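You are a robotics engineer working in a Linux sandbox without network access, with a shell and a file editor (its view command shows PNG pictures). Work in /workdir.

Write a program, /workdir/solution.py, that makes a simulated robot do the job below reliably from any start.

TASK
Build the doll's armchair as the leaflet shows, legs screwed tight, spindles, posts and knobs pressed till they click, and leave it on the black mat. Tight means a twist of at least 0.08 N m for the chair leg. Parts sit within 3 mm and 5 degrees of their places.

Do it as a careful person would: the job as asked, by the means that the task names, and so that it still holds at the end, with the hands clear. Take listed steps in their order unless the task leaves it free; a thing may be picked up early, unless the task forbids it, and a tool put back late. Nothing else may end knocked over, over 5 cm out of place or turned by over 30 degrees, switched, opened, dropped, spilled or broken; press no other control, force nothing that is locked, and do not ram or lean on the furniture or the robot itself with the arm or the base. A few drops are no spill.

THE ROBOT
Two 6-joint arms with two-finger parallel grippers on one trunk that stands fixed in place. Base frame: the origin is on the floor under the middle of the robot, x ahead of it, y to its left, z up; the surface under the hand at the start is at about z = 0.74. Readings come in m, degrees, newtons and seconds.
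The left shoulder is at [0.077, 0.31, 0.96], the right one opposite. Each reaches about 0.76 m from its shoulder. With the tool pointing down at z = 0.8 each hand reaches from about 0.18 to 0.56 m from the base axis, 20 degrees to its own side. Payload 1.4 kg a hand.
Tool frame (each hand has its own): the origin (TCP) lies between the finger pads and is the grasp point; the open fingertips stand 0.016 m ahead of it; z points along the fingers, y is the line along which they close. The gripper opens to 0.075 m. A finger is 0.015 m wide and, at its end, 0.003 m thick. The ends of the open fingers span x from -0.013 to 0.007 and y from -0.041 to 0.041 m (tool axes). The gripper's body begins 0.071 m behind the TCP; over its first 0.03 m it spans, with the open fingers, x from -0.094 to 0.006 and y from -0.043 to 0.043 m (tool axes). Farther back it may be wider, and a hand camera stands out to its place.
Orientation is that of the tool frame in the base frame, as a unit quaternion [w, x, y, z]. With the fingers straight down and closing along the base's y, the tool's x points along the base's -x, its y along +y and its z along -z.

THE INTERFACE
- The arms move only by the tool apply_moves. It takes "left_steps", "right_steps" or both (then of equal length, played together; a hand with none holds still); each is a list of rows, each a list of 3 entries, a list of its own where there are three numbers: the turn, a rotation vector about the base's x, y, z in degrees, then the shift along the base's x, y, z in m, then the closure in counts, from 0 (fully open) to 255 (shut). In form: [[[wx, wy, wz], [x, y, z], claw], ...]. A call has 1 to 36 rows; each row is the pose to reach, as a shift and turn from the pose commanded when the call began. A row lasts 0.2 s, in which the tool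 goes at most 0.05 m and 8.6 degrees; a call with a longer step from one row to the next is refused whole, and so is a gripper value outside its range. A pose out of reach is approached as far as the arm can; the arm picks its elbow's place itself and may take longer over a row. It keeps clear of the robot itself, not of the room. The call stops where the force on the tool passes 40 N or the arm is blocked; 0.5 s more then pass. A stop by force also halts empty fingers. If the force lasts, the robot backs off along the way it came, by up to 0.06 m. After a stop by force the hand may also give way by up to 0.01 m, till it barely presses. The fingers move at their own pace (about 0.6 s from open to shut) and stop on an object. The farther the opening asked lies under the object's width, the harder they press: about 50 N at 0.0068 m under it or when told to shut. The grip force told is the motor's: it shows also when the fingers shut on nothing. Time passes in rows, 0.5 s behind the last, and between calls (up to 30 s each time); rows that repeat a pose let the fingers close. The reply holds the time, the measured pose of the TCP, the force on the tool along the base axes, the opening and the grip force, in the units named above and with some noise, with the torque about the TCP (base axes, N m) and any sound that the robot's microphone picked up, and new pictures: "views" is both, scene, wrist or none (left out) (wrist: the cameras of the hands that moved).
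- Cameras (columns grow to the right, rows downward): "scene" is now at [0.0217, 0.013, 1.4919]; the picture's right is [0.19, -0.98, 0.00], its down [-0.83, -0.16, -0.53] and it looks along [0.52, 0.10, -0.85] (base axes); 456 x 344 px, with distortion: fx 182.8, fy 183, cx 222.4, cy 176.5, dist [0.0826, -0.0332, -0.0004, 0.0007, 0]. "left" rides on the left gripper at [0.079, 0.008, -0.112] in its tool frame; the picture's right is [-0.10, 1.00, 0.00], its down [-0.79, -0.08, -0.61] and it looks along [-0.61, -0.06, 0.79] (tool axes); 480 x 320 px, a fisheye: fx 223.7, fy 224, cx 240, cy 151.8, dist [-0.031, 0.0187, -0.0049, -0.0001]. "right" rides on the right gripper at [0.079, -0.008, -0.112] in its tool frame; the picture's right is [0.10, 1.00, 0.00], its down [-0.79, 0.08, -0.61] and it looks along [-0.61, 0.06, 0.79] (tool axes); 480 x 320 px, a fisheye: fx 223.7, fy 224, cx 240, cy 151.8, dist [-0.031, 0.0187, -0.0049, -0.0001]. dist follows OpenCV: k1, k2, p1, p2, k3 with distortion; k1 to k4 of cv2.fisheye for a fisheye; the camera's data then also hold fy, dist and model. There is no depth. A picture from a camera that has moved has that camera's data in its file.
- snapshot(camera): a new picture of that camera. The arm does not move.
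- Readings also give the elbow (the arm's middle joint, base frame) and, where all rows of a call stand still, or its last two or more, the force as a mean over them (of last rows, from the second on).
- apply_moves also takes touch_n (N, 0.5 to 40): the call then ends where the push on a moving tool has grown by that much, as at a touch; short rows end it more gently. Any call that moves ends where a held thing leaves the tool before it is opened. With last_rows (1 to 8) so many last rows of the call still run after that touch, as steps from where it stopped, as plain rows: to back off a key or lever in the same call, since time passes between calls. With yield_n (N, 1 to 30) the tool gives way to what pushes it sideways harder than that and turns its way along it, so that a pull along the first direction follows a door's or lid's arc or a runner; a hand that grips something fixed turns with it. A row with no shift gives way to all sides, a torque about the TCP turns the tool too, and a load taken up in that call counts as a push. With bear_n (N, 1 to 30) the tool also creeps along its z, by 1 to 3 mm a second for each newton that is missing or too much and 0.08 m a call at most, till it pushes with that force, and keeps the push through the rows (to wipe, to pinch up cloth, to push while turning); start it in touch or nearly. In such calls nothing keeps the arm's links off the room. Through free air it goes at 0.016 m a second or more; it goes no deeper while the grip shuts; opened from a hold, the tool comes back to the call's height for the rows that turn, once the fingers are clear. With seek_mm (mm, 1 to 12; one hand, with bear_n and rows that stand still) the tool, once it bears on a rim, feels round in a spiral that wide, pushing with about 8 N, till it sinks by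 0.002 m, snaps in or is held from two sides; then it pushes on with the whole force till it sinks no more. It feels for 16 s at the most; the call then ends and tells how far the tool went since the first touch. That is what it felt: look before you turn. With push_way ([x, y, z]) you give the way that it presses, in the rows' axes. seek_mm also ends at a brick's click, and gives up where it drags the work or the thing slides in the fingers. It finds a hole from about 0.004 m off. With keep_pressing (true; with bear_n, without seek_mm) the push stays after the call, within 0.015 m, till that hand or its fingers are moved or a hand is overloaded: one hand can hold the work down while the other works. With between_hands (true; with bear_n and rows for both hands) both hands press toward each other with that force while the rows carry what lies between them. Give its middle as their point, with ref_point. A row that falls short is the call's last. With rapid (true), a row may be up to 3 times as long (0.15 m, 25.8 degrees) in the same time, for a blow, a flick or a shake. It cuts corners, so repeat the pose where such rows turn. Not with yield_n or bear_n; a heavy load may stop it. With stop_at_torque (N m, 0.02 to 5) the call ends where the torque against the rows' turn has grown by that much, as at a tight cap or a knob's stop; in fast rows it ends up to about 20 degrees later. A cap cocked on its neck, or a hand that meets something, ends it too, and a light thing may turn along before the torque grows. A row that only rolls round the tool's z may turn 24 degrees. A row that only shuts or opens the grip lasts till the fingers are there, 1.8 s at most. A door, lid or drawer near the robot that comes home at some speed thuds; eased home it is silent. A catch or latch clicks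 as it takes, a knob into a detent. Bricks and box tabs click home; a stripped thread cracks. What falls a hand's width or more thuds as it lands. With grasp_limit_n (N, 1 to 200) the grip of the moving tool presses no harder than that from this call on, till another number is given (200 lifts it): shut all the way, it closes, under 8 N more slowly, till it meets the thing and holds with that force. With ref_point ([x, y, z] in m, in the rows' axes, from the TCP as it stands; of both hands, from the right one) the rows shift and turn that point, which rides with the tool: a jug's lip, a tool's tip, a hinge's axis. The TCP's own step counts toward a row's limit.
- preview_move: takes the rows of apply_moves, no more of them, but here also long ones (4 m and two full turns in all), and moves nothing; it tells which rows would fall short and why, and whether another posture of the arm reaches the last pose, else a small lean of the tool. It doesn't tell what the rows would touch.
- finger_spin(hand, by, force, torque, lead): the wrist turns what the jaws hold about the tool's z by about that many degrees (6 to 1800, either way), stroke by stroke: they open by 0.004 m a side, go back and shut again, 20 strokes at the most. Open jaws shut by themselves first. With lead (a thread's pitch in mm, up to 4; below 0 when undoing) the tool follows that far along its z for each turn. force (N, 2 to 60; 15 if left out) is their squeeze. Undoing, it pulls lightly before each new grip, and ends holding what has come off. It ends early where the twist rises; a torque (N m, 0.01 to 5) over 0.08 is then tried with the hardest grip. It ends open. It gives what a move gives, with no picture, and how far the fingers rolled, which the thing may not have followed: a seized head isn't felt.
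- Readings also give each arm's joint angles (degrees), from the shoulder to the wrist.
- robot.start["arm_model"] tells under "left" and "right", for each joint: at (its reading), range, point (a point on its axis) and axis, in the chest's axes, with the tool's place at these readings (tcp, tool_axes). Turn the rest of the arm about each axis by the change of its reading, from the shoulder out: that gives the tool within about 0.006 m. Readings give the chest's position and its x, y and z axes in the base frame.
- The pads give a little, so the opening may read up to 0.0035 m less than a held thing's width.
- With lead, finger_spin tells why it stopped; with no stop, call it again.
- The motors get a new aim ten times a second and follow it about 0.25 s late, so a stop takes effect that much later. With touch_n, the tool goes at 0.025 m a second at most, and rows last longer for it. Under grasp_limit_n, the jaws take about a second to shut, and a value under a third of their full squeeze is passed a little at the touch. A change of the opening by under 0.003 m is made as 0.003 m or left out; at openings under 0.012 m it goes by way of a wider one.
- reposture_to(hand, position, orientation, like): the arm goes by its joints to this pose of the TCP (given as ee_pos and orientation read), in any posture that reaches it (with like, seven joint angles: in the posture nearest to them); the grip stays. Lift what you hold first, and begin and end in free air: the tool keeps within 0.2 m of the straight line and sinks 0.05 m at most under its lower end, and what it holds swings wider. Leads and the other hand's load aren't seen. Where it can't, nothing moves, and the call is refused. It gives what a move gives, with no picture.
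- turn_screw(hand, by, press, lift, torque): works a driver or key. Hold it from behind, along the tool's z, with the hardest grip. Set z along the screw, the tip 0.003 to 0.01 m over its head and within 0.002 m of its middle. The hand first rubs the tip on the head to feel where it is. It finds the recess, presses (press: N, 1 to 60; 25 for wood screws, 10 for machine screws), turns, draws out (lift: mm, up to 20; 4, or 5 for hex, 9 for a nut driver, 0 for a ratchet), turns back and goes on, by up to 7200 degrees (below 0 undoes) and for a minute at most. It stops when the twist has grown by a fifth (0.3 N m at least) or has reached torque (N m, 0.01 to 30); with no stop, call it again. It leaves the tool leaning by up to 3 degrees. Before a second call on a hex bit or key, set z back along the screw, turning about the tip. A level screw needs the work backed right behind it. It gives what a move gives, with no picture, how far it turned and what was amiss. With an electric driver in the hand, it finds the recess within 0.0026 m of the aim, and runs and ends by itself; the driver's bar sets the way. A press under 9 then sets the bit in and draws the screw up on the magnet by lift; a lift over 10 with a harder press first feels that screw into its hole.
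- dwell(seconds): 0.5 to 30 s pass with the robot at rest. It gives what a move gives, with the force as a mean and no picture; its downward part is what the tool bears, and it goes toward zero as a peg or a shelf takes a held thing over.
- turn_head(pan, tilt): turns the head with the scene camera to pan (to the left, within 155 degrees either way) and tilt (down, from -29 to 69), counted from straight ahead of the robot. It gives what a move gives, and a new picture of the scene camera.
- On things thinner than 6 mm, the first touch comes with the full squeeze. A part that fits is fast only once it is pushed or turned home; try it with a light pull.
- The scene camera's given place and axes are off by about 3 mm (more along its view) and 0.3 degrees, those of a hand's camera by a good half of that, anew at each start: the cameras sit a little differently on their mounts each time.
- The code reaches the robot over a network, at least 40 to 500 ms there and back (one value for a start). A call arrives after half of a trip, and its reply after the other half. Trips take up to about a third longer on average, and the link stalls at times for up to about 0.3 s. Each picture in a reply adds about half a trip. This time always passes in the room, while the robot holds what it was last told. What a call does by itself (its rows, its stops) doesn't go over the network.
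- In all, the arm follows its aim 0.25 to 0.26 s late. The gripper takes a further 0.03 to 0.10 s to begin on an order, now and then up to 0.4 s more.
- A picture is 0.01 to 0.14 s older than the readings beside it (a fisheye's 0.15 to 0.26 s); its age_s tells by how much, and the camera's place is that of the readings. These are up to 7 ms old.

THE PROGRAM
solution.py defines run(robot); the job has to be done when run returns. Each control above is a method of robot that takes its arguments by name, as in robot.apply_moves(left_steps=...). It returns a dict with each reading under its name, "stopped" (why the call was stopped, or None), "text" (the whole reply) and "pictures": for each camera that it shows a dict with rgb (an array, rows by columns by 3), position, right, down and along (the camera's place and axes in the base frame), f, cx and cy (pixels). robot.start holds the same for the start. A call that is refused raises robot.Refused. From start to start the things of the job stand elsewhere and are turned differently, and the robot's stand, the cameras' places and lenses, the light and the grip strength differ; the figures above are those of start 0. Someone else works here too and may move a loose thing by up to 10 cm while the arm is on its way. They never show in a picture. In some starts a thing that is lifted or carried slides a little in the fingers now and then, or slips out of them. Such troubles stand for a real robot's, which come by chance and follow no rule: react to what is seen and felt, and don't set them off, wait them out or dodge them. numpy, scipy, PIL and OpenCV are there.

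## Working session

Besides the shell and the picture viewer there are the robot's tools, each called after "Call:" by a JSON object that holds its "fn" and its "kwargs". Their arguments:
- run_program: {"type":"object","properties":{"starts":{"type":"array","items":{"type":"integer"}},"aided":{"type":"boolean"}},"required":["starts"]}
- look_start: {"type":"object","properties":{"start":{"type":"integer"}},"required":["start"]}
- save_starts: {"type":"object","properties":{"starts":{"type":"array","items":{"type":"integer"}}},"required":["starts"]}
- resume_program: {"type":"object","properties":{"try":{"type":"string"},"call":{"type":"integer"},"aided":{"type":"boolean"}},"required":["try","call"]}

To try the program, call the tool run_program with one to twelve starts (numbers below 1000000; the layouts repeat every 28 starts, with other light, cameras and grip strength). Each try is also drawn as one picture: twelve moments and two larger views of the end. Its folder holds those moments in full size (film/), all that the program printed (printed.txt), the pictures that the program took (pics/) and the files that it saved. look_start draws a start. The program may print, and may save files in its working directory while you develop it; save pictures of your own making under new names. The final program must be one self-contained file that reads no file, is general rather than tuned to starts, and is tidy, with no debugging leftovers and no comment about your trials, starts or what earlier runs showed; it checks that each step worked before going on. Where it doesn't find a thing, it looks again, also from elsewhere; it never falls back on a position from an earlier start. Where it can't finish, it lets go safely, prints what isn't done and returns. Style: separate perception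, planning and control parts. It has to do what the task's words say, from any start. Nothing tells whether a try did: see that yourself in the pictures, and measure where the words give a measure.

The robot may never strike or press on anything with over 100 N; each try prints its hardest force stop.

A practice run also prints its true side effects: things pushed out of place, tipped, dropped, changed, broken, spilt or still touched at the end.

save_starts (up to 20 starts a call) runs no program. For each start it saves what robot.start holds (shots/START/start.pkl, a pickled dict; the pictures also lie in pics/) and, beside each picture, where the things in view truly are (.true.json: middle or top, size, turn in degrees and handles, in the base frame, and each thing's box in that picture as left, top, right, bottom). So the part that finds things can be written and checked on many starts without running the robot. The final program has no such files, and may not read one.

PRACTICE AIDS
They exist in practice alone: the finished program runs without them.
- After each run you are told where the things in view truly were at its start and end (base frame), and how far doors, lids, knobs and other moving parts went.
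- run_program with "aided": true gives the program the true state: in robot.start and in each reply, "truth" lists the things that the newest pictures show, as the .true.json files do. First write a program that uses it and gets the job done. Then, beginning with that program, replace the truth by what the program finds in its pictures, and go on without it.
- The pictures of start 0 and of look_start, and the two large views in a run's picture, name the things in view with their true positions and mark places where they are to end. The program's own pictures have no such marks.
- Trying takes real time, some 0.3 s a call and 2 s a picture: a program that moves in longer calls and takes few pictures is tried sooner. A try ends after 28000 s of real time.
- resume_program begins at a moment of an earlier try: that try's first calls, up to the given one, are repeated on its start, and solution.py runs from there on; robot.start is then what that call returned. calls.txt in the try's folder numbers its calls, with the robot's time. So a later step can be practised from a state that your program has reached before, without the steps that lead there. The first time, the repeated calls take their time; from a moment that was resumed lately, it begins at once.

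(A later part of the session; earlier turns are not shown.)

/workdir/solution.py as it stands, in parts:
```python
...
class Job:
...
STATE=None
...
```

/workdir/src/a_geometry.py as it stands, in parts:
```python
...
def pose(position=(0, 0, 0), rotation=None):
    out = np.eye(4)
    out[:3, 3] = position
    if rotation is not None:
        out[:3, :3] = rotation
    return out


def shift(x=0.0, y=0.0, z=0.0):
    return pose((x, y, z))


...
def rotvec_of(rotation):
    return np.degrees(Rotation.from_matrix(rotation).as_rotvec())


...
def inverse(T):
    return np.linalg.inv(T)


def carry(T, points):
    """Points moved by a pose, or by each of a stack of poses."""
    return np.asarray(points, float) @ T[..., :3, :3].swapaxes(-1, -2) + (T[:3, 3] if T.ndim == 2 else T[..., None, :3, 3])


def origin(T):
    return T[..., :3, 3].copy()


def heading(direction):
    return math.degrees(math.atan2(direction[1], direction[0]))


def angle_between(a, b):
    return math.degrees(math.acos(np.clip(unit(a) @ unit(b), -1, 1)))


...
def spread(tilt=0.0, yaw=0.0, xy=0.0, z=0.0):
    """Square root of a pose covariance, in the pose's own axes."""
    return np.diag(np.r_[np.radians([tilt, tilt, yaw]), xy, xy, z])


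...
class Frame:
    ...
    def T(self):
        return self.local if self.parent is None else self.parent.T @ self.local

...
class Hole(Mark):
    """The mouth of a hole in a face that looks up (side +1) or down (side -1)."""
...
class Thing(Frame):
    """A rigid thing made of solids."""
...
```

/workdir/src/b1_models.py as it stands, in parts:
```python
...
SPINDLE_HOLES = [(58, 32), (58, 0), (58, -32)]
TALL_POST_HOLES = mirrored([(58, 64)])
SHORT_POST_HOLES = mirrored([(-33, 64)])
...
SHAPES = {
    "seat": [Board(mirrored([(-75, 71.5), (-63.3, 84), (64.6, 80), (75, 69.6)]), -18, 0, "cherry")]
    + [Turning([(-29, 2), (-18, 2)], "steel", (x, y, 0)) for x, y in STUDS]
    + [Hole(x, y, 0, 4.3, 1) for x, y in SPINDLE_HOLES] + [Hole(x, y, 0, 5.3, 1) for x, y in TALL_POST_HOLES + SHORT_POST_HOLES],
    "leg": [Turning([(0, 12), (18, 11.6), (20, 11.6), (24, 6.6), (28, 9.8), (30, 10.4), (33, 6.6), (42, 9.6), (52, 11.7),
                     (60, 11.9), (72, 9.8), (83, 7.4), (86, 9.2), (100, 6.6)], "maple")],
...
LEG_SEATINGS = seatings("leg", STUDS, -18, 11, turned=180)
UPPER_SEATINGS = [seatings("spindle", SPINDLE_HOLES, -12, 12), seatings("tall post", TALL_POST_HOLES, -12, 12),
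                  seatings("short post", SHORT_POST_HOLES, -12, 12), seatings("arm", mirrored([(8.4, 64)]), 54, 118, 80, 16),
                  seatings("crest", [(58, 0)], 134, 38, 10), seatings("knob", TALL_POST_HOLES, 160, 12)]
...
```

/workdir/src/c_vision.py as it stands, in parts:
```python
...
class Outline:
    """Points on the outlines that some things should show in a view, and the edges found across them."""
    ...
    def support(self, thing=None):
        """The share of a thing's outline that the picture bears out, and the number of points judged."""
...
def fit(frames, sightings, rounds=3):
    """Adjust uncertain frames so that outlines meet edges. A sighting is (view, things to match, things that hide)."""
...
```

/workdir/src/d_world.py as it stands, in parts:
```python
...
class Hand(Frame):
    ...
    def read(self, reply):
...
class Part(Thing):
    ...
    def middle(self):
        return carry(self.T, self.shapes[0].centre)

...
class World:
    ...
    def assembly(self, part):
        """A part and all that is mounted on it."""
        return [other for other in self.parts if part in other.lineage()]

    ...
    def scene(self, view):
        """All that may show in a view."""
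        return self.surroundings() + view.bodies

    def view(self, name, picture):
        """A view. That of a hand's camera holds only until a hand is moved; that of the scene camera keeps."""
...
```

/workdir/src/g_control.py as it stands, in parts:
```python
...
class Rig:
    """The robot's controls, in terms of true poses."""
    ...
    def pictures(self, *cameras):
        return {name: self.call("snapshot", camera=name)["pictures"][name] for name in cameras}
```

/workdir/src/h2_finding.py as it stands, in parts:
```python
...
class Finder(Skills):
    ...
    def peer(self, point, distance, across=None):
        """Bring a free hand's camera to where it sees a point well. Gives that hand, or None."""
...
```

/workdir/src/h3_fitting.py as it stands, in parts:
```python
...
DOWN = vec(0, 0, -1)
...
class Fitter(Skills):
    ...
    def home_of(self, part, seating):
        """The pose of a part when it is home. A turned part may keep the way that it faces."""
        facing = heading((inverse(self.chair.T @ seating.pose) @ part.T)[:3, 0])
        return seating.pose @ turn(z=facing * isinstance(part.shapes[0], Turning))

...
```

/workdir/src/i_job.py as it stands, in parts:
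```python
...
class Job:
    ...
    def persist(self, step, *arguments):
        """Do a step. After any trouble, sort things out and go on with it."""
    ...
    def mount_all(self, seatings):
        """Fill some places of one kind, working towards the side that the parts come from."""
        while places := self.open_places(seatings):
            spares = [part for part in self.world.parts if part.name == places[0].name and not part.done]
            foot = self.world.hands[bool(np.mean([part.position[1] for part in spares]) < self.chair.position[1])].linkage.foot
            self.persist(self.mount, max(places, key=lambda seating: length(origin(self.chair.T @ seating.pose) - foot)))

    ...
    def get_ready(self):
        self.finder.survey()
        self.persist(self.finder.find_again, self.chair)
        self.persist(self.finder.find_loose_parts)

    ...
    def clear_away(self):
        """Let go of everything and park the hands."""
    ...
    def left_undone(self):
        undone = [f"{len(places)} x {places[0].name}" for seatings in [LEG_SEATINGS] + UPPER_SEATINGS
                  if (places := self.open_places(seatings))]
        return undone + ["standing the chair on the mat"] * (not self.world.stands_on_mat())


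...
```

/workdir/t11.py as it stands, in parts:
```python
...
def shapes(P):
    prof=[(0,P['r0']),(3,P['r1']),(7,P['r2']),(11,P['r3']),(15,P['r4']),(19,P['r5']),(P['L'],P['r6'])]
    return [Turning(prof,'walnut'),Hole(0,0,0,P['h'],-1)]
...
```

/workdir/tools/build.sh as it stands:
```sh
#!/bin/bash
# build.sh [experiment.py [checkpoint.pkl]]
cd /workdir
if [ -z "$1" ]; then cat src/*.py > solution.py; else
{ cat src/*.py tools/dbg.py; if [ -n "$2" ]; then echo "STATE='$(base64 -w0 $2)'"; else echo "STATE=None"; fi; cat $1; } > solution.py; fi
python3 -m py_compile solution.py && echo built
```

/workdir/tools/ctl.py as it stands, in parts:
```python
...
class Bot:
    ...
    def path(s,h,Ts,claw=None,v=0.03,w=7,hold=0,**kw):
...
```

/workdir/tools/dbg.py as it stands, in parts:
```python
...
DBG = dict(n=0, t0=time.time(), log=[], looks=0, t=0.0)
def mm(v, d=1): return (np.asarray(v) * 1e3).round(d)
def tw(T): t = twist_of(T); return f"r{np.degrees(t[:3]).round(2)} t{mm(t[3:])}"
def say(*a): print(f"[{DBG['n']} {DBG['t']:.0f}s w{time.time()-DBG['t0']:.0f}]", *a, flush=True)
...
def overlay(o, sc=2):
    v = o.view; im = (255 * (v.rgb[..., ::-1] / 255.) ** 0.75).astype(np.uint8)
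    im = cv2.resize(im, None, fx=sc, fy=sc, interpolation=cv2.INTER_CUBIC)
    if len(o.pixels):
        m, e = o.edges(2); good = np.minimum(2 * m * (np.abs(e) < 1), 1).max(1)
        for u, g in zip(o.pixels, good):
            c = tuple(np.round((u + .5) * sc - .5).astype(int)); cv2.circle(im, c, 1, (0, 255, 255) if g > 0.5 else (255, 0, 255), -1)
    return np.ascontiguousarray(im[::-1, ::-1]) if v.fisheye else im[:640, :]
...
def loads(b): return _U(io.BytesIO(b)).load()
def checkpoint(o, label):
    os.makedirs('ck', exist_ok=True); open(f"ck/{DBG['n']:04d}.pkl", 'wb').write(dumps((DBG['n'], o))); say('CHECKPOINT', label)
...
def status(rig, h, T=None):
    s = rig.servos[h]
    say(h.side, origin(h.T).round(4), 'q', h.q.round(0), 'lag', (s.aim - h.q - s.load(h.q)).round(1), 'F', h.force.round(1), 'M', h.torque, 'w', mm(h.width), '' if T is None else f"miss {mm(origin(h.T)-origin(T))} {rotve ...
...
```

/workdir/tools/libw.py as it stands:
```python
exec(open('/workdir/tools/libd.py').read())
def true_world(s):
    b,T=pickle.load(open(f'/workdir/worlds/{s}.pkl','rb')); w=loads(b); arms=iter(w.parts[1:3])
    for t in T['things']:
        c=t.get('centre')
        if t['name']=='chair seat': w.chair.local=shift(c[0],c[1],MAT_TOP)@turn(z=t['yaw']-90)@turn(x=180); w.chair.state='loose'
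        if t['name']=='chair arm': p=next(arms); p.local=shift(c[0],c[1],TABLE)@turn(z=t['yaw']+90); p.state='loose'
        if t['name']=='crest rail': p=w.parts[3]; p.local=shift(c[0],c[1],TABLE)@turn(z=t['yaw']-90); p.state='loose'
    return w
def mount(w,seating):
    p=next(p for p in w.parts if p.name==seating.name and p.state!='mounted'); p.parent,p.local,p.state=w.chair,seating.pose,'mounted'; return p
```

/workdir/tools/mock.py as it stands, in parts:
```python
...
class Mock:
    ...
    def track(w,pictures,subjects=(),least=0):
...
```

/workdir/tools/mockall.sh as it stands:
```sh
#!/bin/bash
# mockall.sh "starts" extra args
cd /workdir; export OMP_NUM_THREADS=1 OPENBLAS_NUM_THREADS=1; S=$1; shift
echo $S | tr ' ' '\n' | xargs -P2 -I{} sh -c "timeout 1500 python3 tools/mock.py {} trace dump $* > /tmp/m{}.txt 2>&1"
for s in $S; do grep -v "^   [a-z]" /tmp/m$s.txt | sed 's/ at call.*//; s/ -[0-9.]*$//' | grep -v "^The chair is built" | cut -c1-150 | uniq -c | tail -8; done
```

```bash
cd /workdir && export OMP_NUM_THREADS=1 OPENBLAS_NUM_THREADS=1; (timeout 900 python3 -u tools/mock.py 17 trace vision > /tmp/v17.txt 2>&1 &) 
cat > exp.py <<'EOF'
def note(*a): say('##', *a)
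def wrap_method(cls, name, before=None, after=None):
    f = getattr(cls, name)
    def g(self, *a, **k):
        if before: before(self, *a, **k)
        r = f(self, *a, **k)
        if after: after(self, r, *a, **k)
        return r
    setattr(cls, name, g)
def where(p): return f"{p.name} {p.state} {p.middle.round(3)} x{heading(p.T[:3,0]):.0f} z{p.T[:3,2].round(2)}"
def rel(s, part, home):
    R = inverse(s.chair.T @ home) @ part.T
    return f"{part.name} pins {mm(carry(R, part.pins)).tolist()} tilt {rotvec_of(R[:3,:3]).round(1)} F {part.parent.force.round(1) if part.state=='held' else ''} click {s.rig.clicked}"
CUR = {}
def after_glide(s, r, hand, *poses, **k):
    status(s, hand, poses[-1])
    if CUR and hand.held is CUR['part']: say('  rel', rel(CUR['s'], CUR['part'], CUR['home']))
def after_exert(s, r, hand, force=None, *a, later=False, **k):
    if CUR and hand.held is CUR['part'] and not later: note('  push', None if force is None else -force[2], rel(CUR['s'], CUR['part'], CUR['home']), r or '')
wrap_method(Rig, 'glide', after=after_glide)
wrap_method(Rig, 'exert', after=after_exert)
wrap_method(Rig, 'settle', after=lambda s, r, hand, T, *a, **k: say('  settle', r, rel(CUR['s'], CUR['part'], CUR['home']) if CUR and hand.held is CUR['part'] else mm(origin(hand.T) - origin(T))))
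wrap_method(Fitter, 'insert', before=lambda s, part, x: CUR.update(s=s, part=part, home=s.home_of(part, x)), after=lambda *a: CUR.clear())
wrap_method(Fitter, 'engage', after=lambda s, r, part, home, mouth: note(' engaged', mm(mouth), rel(s, part, home)))
wrap_method(Fitter, 'scrub', before=lambda s, part, home, mouth: note('  landed', mm(mouth), rel(s, part, home)), after=lambda s, r, part, home, mouth: note('  scrubbed', rel(s, part, home)))
wrap_method(Fitter, 'screw', after=lambda s, r, leg, x: note(' screwed', leg.turned, where(s.chair)))
wrap_method(Skills, 'take', after=lambda s, r, hand, grip, part: note(' took', hand.side, where(part), 'lean %.0f' % angle_between(hand.T[:3, 2], DOWN), 'w', mm(hand.width)))
wrap_method(Skills, 'put_down', after=lambda s, r, part, place: note(' put down', where(part)))
wrap_method(Finder, 'inspect', after=lambda s, r, part, guess: note(' inspect', carry(guess, part.shapes[0].centre).round(3), r, where(part) if r else part.name))
wrap_method(Job, 'recover', before=lambda s, t: (note('TROUBLE', t, ' < '.join(f.name for f in traceback.extract_tb(t.__traceback__)[::-1] if f.name != 'g')), CUR.clear()))
wrap_method(Job, 'mount', after=lambda s, r, x: checkpoint(s, '## mounted ' + x.name))
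for _n in ('lay_down', 'stand_up'):
    wrap_method(Fitter, _n, before=lambda s, t, _n=_n: note(_n, t.hand.side, 'tipped', t.tipped, 'to', tw(t.path[-1])), after=lambda s, r, t: (note(' chair', tw(s.chair.T)), checkpoint(JOB[0], 'turned')))
def after_identify(w, r, part, view, guesses):
    say('identify', '%.2f' % r, where(part)); os.makedirs('look', exist_ok=True)
    cv2.imwrite(f"look/{DBG['n']:04d}_{part.name}.jpg", overlay(Outline(view, w.assembly(part), w.scene(view))))
wrap_method(World, 'identify', after=after_identify)
JOB = []
def portraits(job):
    c = job.chair
    for p, across in ((carry(c.T, (0.058, 0, 0)), c.T[:3, 1]), (carry(c.T, (0.02, 0.06, 0)), c.T[:3, 0]), (carry(c.T, (0.02, -0.06, 0)), c.T[:3, 0])):
        h = job.finder.peer(p, 0.16, across)
        if h: job.world.track(job.rig.pictures(h.side), [c]); note('portrait', h.side)
def run(robot):
    DBG['robot'] = robot
    job = None
    try:
        if robot.start['time_s'] > 0:
            DBG['n'], old = loads(base64.b64decode(STATE))
            job = revive(old); JOB.append(job)
        else:
            job = Job(Rig(robot, World(robot.start))); JOB.append(job)
            job.get_ready(); checkpoint(job, '## ready')
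        body(job)
    except Exception:
        note('FAILED', traceback.format_exc())
    try:
        job.clear_away(); note('undone', job.left_undone())
    except Exception:
        note('FAILED', traceback.format_exc())
    pickle.dump(DBG['log'], open('log.pkl', 'wb')); note('END cpu %.0f' % time.process_time())
def revive(old):
    if hasattr(old, 'finder'): return Job(old.rig)
    old.rig.clicked = False
    for p in old.world.parts:
        p.shapes = SHAPES[p.name]; p.turned, p.done, p.taken_from = 0, p.state == 'mounted', None
        if p.state == 'loose' and p.name != 'seat': p.state = 'unseen'
    for s in old.rig.servos.values(): s.sent, s.queue = s.aim, []
    return Job(old.rig)
def body(job):
    job.mount_all(LEG_SEATINGS)
    job.persist(job.finder.find_loose_parts)
    job.persist(job.turn_upright)
    portraits(job)
    if job.rig.robot.start['time_s'] > 0:
        job.mount_all(UPPER_SEATINGS[0][:1]); job.mount_all(UPPER_SEATINGS[1][:1])
EOF
sleep 240; cat /tmp/v17.txt | cut -c1-200
```

```text
   find crest  cpu 4 robot 5
   find arm  cpu 2 robot 6
   find arm  cpu 2 robot 4
   find knob  cpu 3 robot 14
   find knob  cpu 3 robot 9
   get_ready cpu 23 robot 95
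   mount leg cpu 18 robot 183
   mount leg cpu 19 robot 295
   mount leg cpu 16 robot 177
   mount leg cpu 16 robot 181
   lay_down left cpu 11 robot 52
   stand_up right cpu 7 robot 65
   mount spindle cpu 8 robot 48
   mount spindle cpu 7 robot 52
   mount spindle cpu 11 robot 53
   mount tall post cpu 5 robot 45
   mount tall post cpu 11 robot 53
   mount short post cpu 6 robot 43
   mount short post cpu 5 robot 50
   put_down arm  cpu 1 robot 14
   mount arm cpu 14 robot 111
   put_down arm  cpu 1 robot 13
   mount arm cpu 14 robot 98
   mount crest cpu 9 robot 52
   mount knob cpu 7 robot 51
   mount knob cpu 5 robot 47
The chair is built and stands on the mat.
start 17: robot 1771s calls 748 pics 225 cpu 218 takes 20 true mounted 16 yaw 60
```

```bash
cd /workdir && python3 - <<'EOF'
s=open('exp.py').read()
a=s.index('def portraits'); b=s.index('def run(')
s=s[:a]+'''def portraits(job):
    c, w, got = job.chair, job.world, []
    places = SPINDLE_HOLES + TALL_POST_HOLES + SHORT_POST_HOLES
    for p, across in ((carry(c.T, (0.058, 0, 0)), c.T[:3, 1]), (carry(c.T, (0.02, 0.06, 0)), c.T[:3, 0]), (carry(c.T, (0.02, -0.06, 0)), c.T[:3, 0])):
        h = job.finder.peer(p, 0.16, across)
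        if not h: continue
        pics = job.rig.pictures(h.side); w.track(pics, [c]); v = w.view(h.side, pics[h.side]); row = []
        keep = c.shapes; c.shapes = keep[:5]
        for (x, y), r in zip(places, [4.3] * 3 + [5.3] * 4):
            t = Thing('hole', [Hole(0, 0, 0, r, 1)], shift(x / 1000, y / 1000), spread(xy=0.003), c)
            sh, n = fit([t], [(v, [t], w.scene(v) + [t])], 4)[0].support()
            row.append(mm(origin(t.local))[:2] if sh > 0.6 and n >= 5 else (np.nan, np.nan))
        c.shapes = keep
        got.append(row); note('portrait', h.side, np.array(row).tolist())
    m = np.nanmedian(np.array(got, float), 0)
    xs, xb, xf, pitch = np.nanmean(m[:3, 0]), np.nanmean(m[3:5, 0]), np.nanmean(m[5:, 0]), (m[0, 1] - m[2, 1]) / 2
    note('holes', xs, xb, xf, pitch)
    if np.isfinite([xs, xb, xf, pitch]).all():
        dx = np.mean([xs - 58, xb - 58, xf + 33]) / 1000
        for group in UPPER_SEATINGS:
            for x in group:
                x.pose[0, 3] += dx
                if x.name == 'spindle': x.pose[1, 3] *= pitch / 32
        for hole in c.shapes[5:]: hole.centre[0] += dx
        for hole in c.shapes[5:8]: hole.centre[1] *= pitch / 32
'''+s[b:]
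a=s.index("    if job.rig.robot.start['time_s'] > 0:\n        job.mount_all")
s=s[:a]+'''    globals()['ATTEMPTS'] = 2
    for seatings in UPPER_SEATINGS: job.mount_all(seatings)
'''
open('exp.py','w').write(s)
s=open('tools/mock.py').read()
s=s.replace("    run(M);","""    if 'exp' in sys.argv:
        os.makedirs('/tmp/expdir',exist_ok=True); os.chdir('/tmp/expdir'); exec(open('/workdir/tools/dbg.py').read()); STATE=None; exec(open('/workdir/exp.py').read())
    run(M);""")
open('tools/mock.py','w').write(s)
EOF
export OMP_NUM_THREADS=1 OPENBLAS_NUM_THREADS=1; tools/build.sh exp.py runs/011_start17/ck/0605.pkl; timeout 330 python3 -u tools/mock.py 17 vision exp > /tmp/v17.txt 2>&1; grep "##" /tmp/v17.txt | cut -c1-190 | awk 'NR<12 || /portrait|holes|FAILED|TROUBLE|END|undone|lay_|stand_/ || (NR>45 && NR<58)'
```

```text
built
[24 50s w10] ##  inspect [ 0.484 -0.073  0.751] True seat loose [ 0.482 -0.073  0.751] x-1 z[-0. -0. -1.]
[28 61s w14] ##  inspect [ 0.302 -0.24   0.75 ] True crest loose [ 0.3   -0.237  0.753] x-3 z[0. 0. 1.]
[30 68s w16] ##  inspect [0.308 0.067 0.747] True arm loose [0.307 0.068 0.747] x-88 z[0. 0. 1.]
[32 72s w18] ##  inspect [0.475 0.296 0.747] True arm loose [0.479 0.297 0.747] x-9 z[0. 0. 1.]
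[37 86s w21] ##  inspect [0.45  0.204 0.753] True knob loose [0.451 0.204 0.749] x-57 z[ 0.55 -0.84  0.  ]
[41 95s w24] ##  inspect [0.409 0.106 0.753] True knob loose [0.412 0.106 0.749] x62 z[0.48 0.88 0.  ]
[41 95s w24] CHECKPOINT ## ready
[48 107s w26] ##  took left leg held [0.588 0.11  0.796] x15 z[ 0. -0.  1.] lean 45 w 22.7
[57 124s w30] ##  engaged 11.0 leg pins [[0.5, -0.6, 4.9]] tilt [-0.1 -0.1 -0. ] F [0. 0. 0.] click False
[109 278s w44] ##  screwed 1092.0 seat loose [ 0.497 -0.062  0.751] x-13 z[ 0.  0. -1.]
[109 278s w44] CHECKPOINT ## mounted leg
[344 938s w104] ## lay_down left tipped 0 to r[ 78.61 -35.26 -39.05] t[463.3 -40.7 827.5]
[369 990s w116] ## stand_up right tipped 20 to r[18.13 10.47 59.37] t[505.7 -84.8 877. ]
[399 1060s w125] ## portrait right [[58.1, 32.1], [58.0, 0.1], [58.1, -32.0], [58.1, 64.1], [57.9, -64.0], [nan, nan], [nan, nan]]
[401 1064s w127] ## portrait right [[58.1, 31.9], [58.0, 0.0], [58.1, -32.0], [58.1, 63.9], [nan, nan], [-33.0, 63.8], [-33.0, -64.0]]
[403 1067s w128] ## portrait right [[nan, nan], [58.1, 0.0], [57.9, -32.0], [nan, nan], [58.0, -63.9], [nan, nan], [-33.1, -64.1]]
[403 1067s w128] ## holes 58.06666666666666 58.025000000000006 -33.025 32.0
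[450 1161s w140] ##   push None spindle pins [[-0.4, -0.2, -1.4]] tilt [-0.   0.1  0. ] F [0. 0. 0.] click True 
[452 1165s w140] CHECKPOINT ## mounted spindle
[459 1179s w143] ##  took right spindle held [ 0.479 -0.344  0.826] x0 z[-0. -0.  1.] lean 40 w 7.7
[470 1205s w152] ##  engaged 12.0 spindle pins [[-0.6, -0.3, 4.1]] tilt [-0.1  0.1  0. ] F [0. 0. 0.] click False
[472 1209s w152] ##   push 4.0 spindle pins [[-0.4, -0.6, -2.2]] tilt [-0.1  0.1 -0. ] F [0. 0. 0.] click False 
[473 1211s w152] ##   push 8.0 spindle pins [[-0.4, -0.6, -2.1]] tilt [-0.1  0.1 -0. ] F [0. 0. 0.] click False 
[474 1212s w152] ##   push 12.0 spindle pins [[-0.4, -0.6, -2.1]] tilt [-0.1  0.1 -0. ] F [0. 0. 0.] click True 
[475 1214s w152] ##   push None spindle pins [[-0.4, -0.6, -2.1]] tilt [-0.1  0.1 -0. ] F [0. 0. 0.] click True 
[477 1218s w153] CHECKPOINT ## mounted spindle
[484 1231s w154] ##  took right tall post held [ 0.589 -0.346  0.84 ] x-30 z[-0.  0.  1.] lean 50 w 11.7
[494 1250s w158] ##  engaged 12.0 tall post pins [[-0.1, 0.2, 5.1]] tilt [ 0.1 -0.   0. ] F [0. 0. 0.] click False
[496 1253s w158] ##   push 4.0 tall post pins [[-0.1, 0.2, -0.9]] tilt [ 0.1 -0.  -0. ] F [0. 0. 0.] click False 
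[754 1781s w237] ## undone []
[754 1781s w237] ## END cpu 232
```

```bash
cd /workdir && (nohup sh -c 'for i in $(seq 1 60); do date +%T; top -b -n 1 | head -12 | tail -6 | cut -c1-100; ls -d runs/01[2-9]* 2>/dev/null | wc -l; sleep 120; done' > /tmp/mon.txt 2>&1 &) ; (nohup nice -n 19 tools/mockall.sh "1 4 5 6 9 10 12 13 14 15 16 18 19 20 21 22 23 24 26 27" > /tmp/mockall.txt 2>&1 &); echo started
```

```text
started
```

Call:
{"fn": "resume_program", "kwargs": {"try": "011_start17", "call": 605}}

```text
start 17: the program ran to its end; ended at 1743 s after 219 calls; force stops 0; side effects: none; picture: runs/012_start17/film.png
truly, at the start (base frame, m): black mat top [0.48, -0.062, 0.742], turned -90.0 degrees; chair seat middle [0.481, -0.072, 0.757], turned 89.0 degrees; chair arm middle [0.306, 0.069, 0.747], turned -178.0 degrees; chair arm middle [0.478, 0.298, 0.747], turned -99.0 degrees; crest rail middle [0.299, -0.236, 0.753], turned 87.0 degrees; chair leg middle [0.59, 0.277, 0.796], turned 90.0 degrees; chair leg middle [0.59, 0.221, 0.796], turned 90.0 degrees; chair leg middle [0.59, 0.165, 0.796], turned 90.0 degrees; chair leg middle [0.59, 0.109, 0.796], turned 90.0 degrees; dark back spindle middle [0.48, -0.252, 0.826], turned -90.0 degrees; dark back spindle middle [0.48, -0.297, 0.826], turned -90.0 degrees; dark back spindle middle [0.48, -0.343, 0.826], turned -90.0 degrees; tall back post middle [0.59, -0.346, 0.84], turned -90.0 degrees; tall back post middle [0.59, -0.395, 0.84], turned -90.0 degrees; short arm post middle [0.59, -0.25, 0.789], turned -90.0 degrees; short arm post middle [0.59, -0.298, 0.789], turned -90.0 degrees
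truly, at the end (base frame, m): black mat top [0.48, -0.062, 0.742], turned -90.0 degrees; chair seat middle [0.437, -0.029, 0.846], turned -90.0 degrees; chair arm middle [0.306, 0.069, 0.747], turned -178.0 degrees; chair arm middle [0.478, 0.298, 0.747], turned -99.0 degrees; crest rail middle [0.299, -0.236, 0.753], turned 87.0 degrees; chair leg middle [0.382, -0.093, 0.792], turned -90.0 degrees; chair leg middle [0.382, 0.035, 0.792], turned -45.0 degrees; chair leg middle [0.496, -0.093, 0.792], turned -69.0 degrees; chair leg middle [0.496, 0.035, 0.792], turned -30.0 degrees; dark back spindle middle [0.412, -0.025, 0.867], turned -78.0 degrees; dark back spindle middle [0.48, -0.297, 0.826], turned -90.0 degrees; dark back spindle middle [0.48, -0.343, 0.826], turned -90.0 degrees; tall back post middle [0.59, -0.346, 0.84], turned -90.0 degrees; tall back post middle [0.59, -0.395, 0.84], turned -90.0 degrees; short arm post middle [0.59, -0.25, 0.789], turned -90.0 degrees; short arm post middle [0.59, -0.298, 0.789], turned -90.0 degrees
  0.1] | seat 0.81 r[-0.01  0.   -0.08] t[0.2 0.1 0. ]
[814 1711s w3172]   settle True spindle pins [[0.1, 0.4, 13.3]] tilt [0.  0.2 0.1] F [4.4 2.9 1. ] click False
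[815 1713s w3175] right [0.4913 0.0037 0.9808] q [36. 24. 87. 18. -6.  2.] lag [-0.1 -0.3  0.6  0.1 -0.1 -0.1] F [3.6 2.4 3. ] M [-0.07  0.17 -0.02] w 6.9 miss [3.2 1.9 7. ] [ 0.6 -1.1 -0. ]
[815 1713s w3175]   rel spindle pins [[6.3, -0.1, 12.2]] tilt [-0.  -1.2 -0. ] F [3.6 2.4 3. ] click False
[815 1713s w3175] ##   landed 12.0 spindle pins [[6.3, -0.1, 12.2]] tilt [-0.  -1.2 -0. ] F [3.6 2.4 3. ] click False
[817 1723s w3188] right [0.4896 0.0027 0.9801] q [36. 24. 87. 19. -6.  2.] lag [ 0.1 -0.3  0.4 -0.3 -0.1  0.2] F [3.  1.8 6.1] M [-0.1   0.16  0.02] w 6.9 miss [1.5 1.  4.4] [ 0.4 -0.5 -0.2]
[817 1723s w3188]   rel spindle pins [[3.1, 0.4, 11.5]] tilt [ 0.1 -0.6 -0.2] F [3.  1.8 6.1] click False
[817 1723s w3188] ##   scrubbed spindle pins [[3.1, 0.4, 11.5]] tilt [ 0.1 -0.6 -0.2] F [3.  1.8 6.1] click False
[818 1726s w3191] right [0.4884 0.0023 0.985 ] q [36. 24. 86. 21. -6.  2.] lag [ 0.1 -0.5 -1.3  1.   0.6 -0.6] F [-1.2 -1.1 -1.9] M [ 0.02 -0.03 -0.03] w 6.9 miss [0.3 0.5 0.3] [ 0.1 -0.  -0.2]
[818 1726s w3191]   rel spindle pins [[0.7, 0.3, 16.3]] tilt [ 0.  -0.1 -0.2] F [-1.2 -1.1 -1.9] click False
Trouble: the spindle does not find its place
[818 1726s w3191] ## FAILED Traceback (most recent call last):
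  File "solution.py", line 2667, in run
    body(job)
    ~~~~^^^^^
  File "solution.py", line 2689, in body
    for seatings in UPPER_SEATINGS: job.mount_all(seatings)
                                    ~~~~~~~~~~~~~^^^^^^^^^^
  File "solution.py", line 2465, in mount_all
    self.persist(self.mount, max(places, key=lambda seating: length(origin(self.chair.T @ seating.pose) - foot)))
    ~~~~~~~~~~~~^^^^^^^^^^^^^^^^^^^^^^^^^^^^^^^^^^^^^^^^^^^^^^^^^^^^^^^^^^^^^^^^^^^^^^^^^^^^^^^^^^^^^^^^^^^^^^^^^
  File "solution.py", line 2387, in persist
    raise Stuck(str(trouble))
<run_path>.Stuck: the spindle does not find its place

[821 1733s w3201] ##   push None spindle pins [[0.9, 0.4, 17.1]] tilt [ 0.  -0.1 -0.2] F [-0.9 -0.6 -2.2] click False 
[823 1738s w3206] right [ 0.4539 -0.017   1.0152] q [37. 15. 91. 26. -7.  3.] lag [ 0.  -1.1  0.1  0.7  0.2  0.3] F [2.7 2.2 0.5] M [ 0.04 -0.06  0.03] w 18.9 miss [ 0.3  0.3 -4.7] [-0.5  0.5 -0.3]
[824 1743s w3210] ## undone ['3 x spindle', '2 x tall post', '2 x short post', '2 x arm', '1 x crest', '2 x knob']
[824 1743s w3210] ## END cpu 47
```

Call:
{"fn": "run_program", "kwargs": {"starts": [0,1,4,5,7,8,12,14,19,21,22,25]}}

```text
start 0: the program ran to its end; ended at 1369 s after 592 calls; force stops 0; side effects: none; picture: runs/013_start0/film.png
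truly, at the start (base frame, m): black mat top [0.43, -0.012, 0.742], turned -90.0 degrees; chair seat middle [0.429, -0.013, 0.757], turned 90.0 degrees; chair arm middle [0.588, -0.006, 0.747], turned 4.0 degrees; chair arm middle [0.378, 0.165, 0.747], turned -130.0 degrees; crest rail middle [0.247, -0.083, 0.753], turned -99.0 degrees; chair leg middle [0.54, 0.327, 0.796], turned 90.0 degrees; chair leg middle [0.54, 0.271, 0.796], turned 90.0 degrees; chair leg middle [0.54, 0.215, 0.796], turned 90.0 degrees; chair leg middle [0.54, 0.159, 0.796], turned 90.0 degrees; dark back spindle middle [0.43, -0.202, 0.826], turned -90.0 degrees; dark back spindle middle [0.43, -0.247, 0.826], turned -90.0 degrees; dark back spindle middle [0.43, -0.293, 0.826], turned -90.0 degrees; tall back post middle [0.54, -0.296, 0.84], turned -90.0 degrees; tall back post middle [0.54, -0.345, 0.84], turned -90.0 degrees; short arm post middle [0.54, -0.2, 0.789], turned -90.0 degrees; short arm post middle [0.54, -0.248, 0.789], turned -90.0 degrees
truly, at the end (base frame, m): black mat top [0.43, -0.012, 0.742], turned -90.0 degrees; chair seat middle [0.421, -0.025, 0.846], turned -135.0 degrees; chair arm middle [0.588, -0.006, 0.747], turned 4.0 degrees; chair arm middle [0.379, 0.166, 0.747], turned -129.0 degrees; crest rail middle [0.247, -0.082, 0.753], turned -100.0 degrees; chair leg middle [0.337, -0.032, 0.792], turned -150.0 degrees; chair leg middle [0.427, 0.059, 0.792], turned -177.0 degrees; chair leg middle [0.418, -0.112, 0.792], turned -61.0 degrees; dark back spindle middle [0.3, -0.116, 0.761], turned 31.0 degrees; dark back spindle middle [0.43, -0.247, 0.826], turned -90.0 degrees; dark back spindle middle [0.43, -0.293, 0.826], turned -90.0 degrees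; tall back post middle [0.54, -0.296, 0.84], turned -90.0 degrees; tall back post middle [0.54, -0.345, 0.84], turned -90.0 degrees; short arm post middle [0.54, -0.2, 0.789], turned -90.0 degrees; short arm post middle [0.54, -0.248, 0.789], turned -90.0 degrees; acorn knob middle [0.356, 0.437, 0.749], turned 37.0 degrees
w2395]   settle True spindle pins [[-0.3, -0.4, 16.0]] tilt [ 0.4  0.4 -0.3] F [-2.1 -0.6 -2.5] click False
[583 1341s w2402] right [ 0.4806 -0.0487  0.9798] q [31. 18. 93. 23.  1. -3.] lag [ 0.2 -0.5  1.8 -1.5 -0.1 -0.4] F [3.6 1.8 3.7] M [-0.07  0.2   0.05] w 7.5 miss [1.1 0.9 6.8] [ 0.1 -0.6  0.1]
[583 1341s w2402]   rel spindle pins [[2.6, -0.3, 11.9]] tilt [-0.2 -0.5  0. ] F [3.6 1.8 3.7] click False
[583 1341s w2402] ##   landed 12.0 spindle pins [[2.6, -0.3, 11.9]] tilt [-0.2 -0.5  0. ] F [3.6 1.8 3.7] click False
[585 1350s w2424] right [ 0.4804 -0.0488  0.9792] q [31. 18. 93. 23.  1. -3.] lag [ 0.2 -0.6  1.3 -1.  -0.   0.6] F [2.6 1.7 5.3] M [-0.08  0.08  0.03] w 7.5 miss [1.  0.9 4.1] [ 0.  -0.6  0. ]
[585 1350s w2424]   rel spindle pins [[2.4, -0.3, 11.2]] tilt [-0.3 -0.5  0. ] F [2.6 1.7 5.3] click False
[585 1350s w2424] ##   scrubbed spindle pins [[2.4, -0.3, 11.2]] tilt [-0.3 -0.5  0. ] F [2.6 1.7 5.3] click False
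[586 1352s w2429] right [ 0.4799 -0.0499  0.982 ] q [31. 18. 92. 24.  1. -3.] lag [-0.5 -0.7 -0.9  0.9  0.7  0.5] F [-0.6 -0.3 -2. ] M [-0.01 -0.05  0.01] w 7.5 miss [ 0.4 -0.3 -2.1] [ 0.1 -0.2  0. ]
[586 1352s w2429]   rel spindle pins [[0.6, -0.4, 14.0]] tilt [-0.  -0.2  0. ] F [-0.6 -0.3 -2. ] click False
Trouble: the spindle does not find its place
[586 1352s w2429] ## FAILED Traceback (most recent call last):
  File "solution.py", line 2667, in run
    body(job)
    ~~~~^^^^^
  File "solution.py", line 2689, in body
    for seatings in UPPER_SEATINGS: job.mount_all(seatings)
                                    ~~~~~~~~~~~~~^^^^^^^^^^
  File "solution.py", line 2465, in mount_all
    self.persist(self.mount, max(places, key=lambda seating: length(origin(self.chair.T @ seating.pose) - foot)))
    ~~~~~~~~~~~~^^^^^^^^^^^^^^^^^^^^^^^^^^^^^^^^^^^^^^^^^^^^^^^^^^^^^^^^^^^^^^^^^^^^^^^^^^^^^^^^^^^^^^^^^^^^^^^^^
  File "solution.py", line 2387, in persist
    raise Stuck(str(trouble))
<run_path>.Stuck: the spindle does not find its place

[589 1359s w2443] ##   push None spindle pins [[0.9, -0.5, 15.3]] tilt [ 0.  -0.2  0. ] F [-0.7  0.2 -1.7] click False 
[591 1364s w2450] apply_moves heard: thud
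[591 1364s w2450] right [ 0.4494 -0.068   1.0186] q [31. 10. 94. 30.  1. -3.] lag [-0.2 -1.1  1.   0.5  0.7  0.5] F [2.1 1.7 0.6] M [-0.01 -0.04  0.02] w 19.6 miss [ 1.6  1.  -1.6] [ 0.1 -0.   0.1]
[592 1369s w2455] ## undone ['3 x spindle', '2 x tall post', '2 x short post', '2 x arm', '1 x crest', '2 x knob']
[592 1369s w2455] ## END cpu 76

start 1: the program ran to its end; ended at 1137 s after 448 calls; force stops 1, the hardest at 40 N; side effects: none; picture: runs/013_start1/film.png
truly, at the start (base frame, m): black mat top [0.38, 0.138, 0.742], turned -90.0 degrees; chair seat middle [0.398, 0.124, 0.757], turned 91.0 degrees; chair arm middle [0.379, 0.354, 0.747], turned 14.0 degrees; chair arm middle [0.258, 0.428, 0.747], turned 19.0 degrees; crest rail middle [0.361, -0.236, 0.753], turned -166.0 degrees; chair leg middle [0.49, 0.477, 0.796], turned 90.0 degrees; chair leg middle [0.49, 0.421, 0.796], turned 90.0 degrees; chair leg middle [0.49, 0.365, 0.796], turned 90.0 degrees; chair leg middle [0.49, 0.309, 0.796], turned 90.0 degrees; dark back spindle middle [0.38, -0.052, 0.826], turned -90.0 degrees; dark back spindle middle [0.38, -0.097, 0.826], turned -90.0 degrees; dark back spindle middle [0.38, -0.143, 0.826], turned -90.0 degrees; tall back post middle [0.49, -0.146, 0.84], turned -90.0 degrees; tall back post middle [0.49, -0.195, 0.84], turned -90.0 degrees; short arm post middle [0.49, -0.05, 0.789], turned -90.0 degrees; short arm post middle [0.49, -0.098, 0.789], turned -90.0 degrees
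truly, at the end (base frame, m): black mat top [0.38, 0.138, 0.742], turned -90.0 degrees; chair seat middle [0.347, 0.199, 0.757], turned -15.0 degrees; chair arm middle [0.379, 0.354, 0.747], turned 14.0 degrees; chair arm middle [0.258, 0.428, 0.747], turned 19.0 degrees; crest rail middle [0.361, -0.236, 0.753], turned -166.0 degrees; chair leg middle [0.3, 0.269, 0.81], turned 16.0 degrees; chair leg middle [0.424, 0.235, 0.81], turned -60.0 degrees; chair leg middle [0.394, 0.125, 0.81], turned 60.0 degrees; chair leg middle [0.27, 0.159, 0.81], turned 15.0 degrees; dark back spindle middle [0.38, -0.052, 0.826], turned -90.0 degrees; dark back spindle middle [0.38, -0.097, 0.826], turned -90.0 degrees; dark back spindle middle [0.38, -0.143, 0.826], turned -90.0 degrees; tall back post middle [0.49, -0.146, 0.84], turned -90.0 degrees; tall back post middle [0.49, -0.195, 0.84], turned -90.0 degrees; short arm post middle [0.49, -0.05, 0.789], turned -90.0 degrees; short arm post middle [0.49, -0.098, 0.789], turned -90.0 degrees
17 0.749] x-88 z[ 0.04 -1.    0.  ]
[434 940s w1837] apply_moves stops so far: 1, the hardest at 40 N
[435 940s w1838] look 0.99/337 | l  r[-0.04  0.1   0.07] t[0.5 0.4 0.1]
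[435 940s w1839] identify 0.86 knob loose [0.544 0.419 0.749] x-105 z[-0.26 -0.97  0.  ]
[435 940s w1839] ##  inspect [0.544 0.428 0.749] True knob loose [0.544 0.419 0.749] x-105 z[-0.26 -0.97  0.  ]
Trouble: no way to turn the chair over
[435 940s w1871] ## TROUBLE no way to turn the chair over plan_laying < turn_upright < persist
[436 972s w1900] apply_moves stops so far: 1, the hardest at 40 N
[437 973s w1902] apply_moves stops so far: 1, the hardest at 40 N
Trouble: no way to turn the chair over
[437 973s w1933] ## TROUBLE no way to turn the chair over plan_laying < turn_upright < persist
[438 1003s w1962] apply_moves stops so far: 1, the hardest at 40 N
[439 1004s w1964] apply_moves stops so far: 1, the hardest at 40 N
Trouble: no way to turn the chair over
[439 1004s w1995] ## TROUBLE no way to turn the chair over plan_laying < turn_upright < persist
[440 1035s w2018] apply_moves stops so far: 1, the hardest at 40 N
[441 1036s w2019] apply_moves stops so far: 1, the hardest at 40 N
Trouble: no way to turn the chair over
[441 1036s w2073] ## TROUBLE no way to turn the chair over plan_laying < turn_upright < persist
[442 1067s w2090] apply_moves stops so far: 1, the hardest at 40 N
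[443 1068s w2091] apply_moves stops so far: 1, the hardest at 40 N
Trouble: no way to turn the chair over
[443 1068s w2139] ## TROUBLE no way to turn the chair over plan_laying < turn_upright < persist
[444 1099s w2159] apply_moves stops so far: 1, the hardest at 40 N
[445 1100s w2160] apply_moves stops so far: 1, the hardest at 40 N
Trouble: no way to turn the chair over
[445 1100s w2193] ## FAILED Traceback (most recent call last):
  File "solution.py", line 2667, in run
    body(job)
    ~~~~^^^^^
  File "solution.py", line 2686, in body
    job.persist(job.turn_upright)
    ~~~~~~~~~~~^^^^^^^^^^^^^^^^^^
  File "solution.py", line 2387, in persist
    raise Stuck(str(trouble))
<run_path>.Stuck: no way to turn the chair over

[446 1132s w2225] apply_moves stops so far: 1, the hardest at 40 N
[447 1136s w2231] apply_moves stops so far: 1, the hardest at 40 N
[448 1137s w2233] apply_moves stops so far: 1, the hardest at 40 N
[448 1137s w2233] ## undone ['3 x spindle', '2 x tall post', '2 x short post', '2 x arm', '1 x crest', '2 x knob', 'standing the chair on the mat']
[448 1137s w2233] ## END cpu 246

start 4: the program ran to its end; ended at 156 s after 82 calls; force stops 0; side effects: none; picture: runs/013_start4/film.png
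truly, at the start (base frame, m): black mat top [0.43, -0.012, 0.742], turned -90.0 degrees; chair seat middle [0.45, -0.012, 0.757], turned 90.0 degrees; chair arm middle [0.333, 0.307, 0.747], turned 134.0 degrees; chair arm middle [0.51, 0.386, 0.747], turned 86.0 degrees; crest rail middle [0.314, -0.323, 0.753], turned 145.0 degrees; chair leg middle [0.54, 0.327, 0.796], turned 90.0 degrees; chair leg middle [0.54, 0.271, 0.796], turned 90.0 degrees; chair leg middle [0.54, 0.215, 0.796], turned 90.0 degrees; chair leg middle [0.54, 0.159, 0.796], turned 90.0 degrees; dark back spindle middle [0.43, -0.202, 0.826], turned -90.0 degrees; dark back spindle middle [0.43, -0.247, 0.826], turned -90.0 degrees; dark back spindle middle [0.43, -0.293, 0.826], turned -90.0 degrees; tall back post middle [0.54, -0.296, 0.84], turned -90.0 degrees; tall back post middle [0.54, -0.345, 0.84], turned -90.0 degrees; short arm post middle [0.54, -0.2, 0.789], turned -90.0 degrees; short arm post middle [0.54, -0.248, 0.789], turned -90.0 degrees
truly, at the end (base frame, m): black mat top [0.43, -0.012, 0.742], turned -90.0 degrees; chair seat middle [0.448, -0.012, 0.757], turned 89.0 degrees; chair arm middle [0.333, 0.307, 0.747], turned 134.0 degrees; chair arm middle [0.51, 0.386, 0.747], turned 86.0 degrees; crest rail middle [0.314, -0.323, 0.753], turned 145.0 degrees; chair leg middle [0.54, 0.327, 0.796], turned 90.0 degrees; chair leg middle [0.54, 0.271, 0.796], turned 90.0 degrees; chair leg middle [0.54, 0.215, 0.796], turned 90.0 degrees; chair leg middle [0.506, -0.077, 0.813], turned 29.0 degrees; dark back spindle middle [0.43, -0.202, 0.826], turned -90.0 degrees; dark back spindle middle [0.43, -0.247, 0.826], turned -90.0 degrees; dark back spindle middle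 [0.43, -0.293, 0.826], turned -90.0 degrees; tall back post middle [0.54, -0.296, 0.84], turned -90.0 degrees; tall back post middle [0.54, -0.345, 0.84], turned -90.0 degrees; short arm post middle [0.54, -0.2, 0.789], turned -90.0 degrees; short arm post middle [0.54, -0.248, 0.789], turned -90.0 degrees
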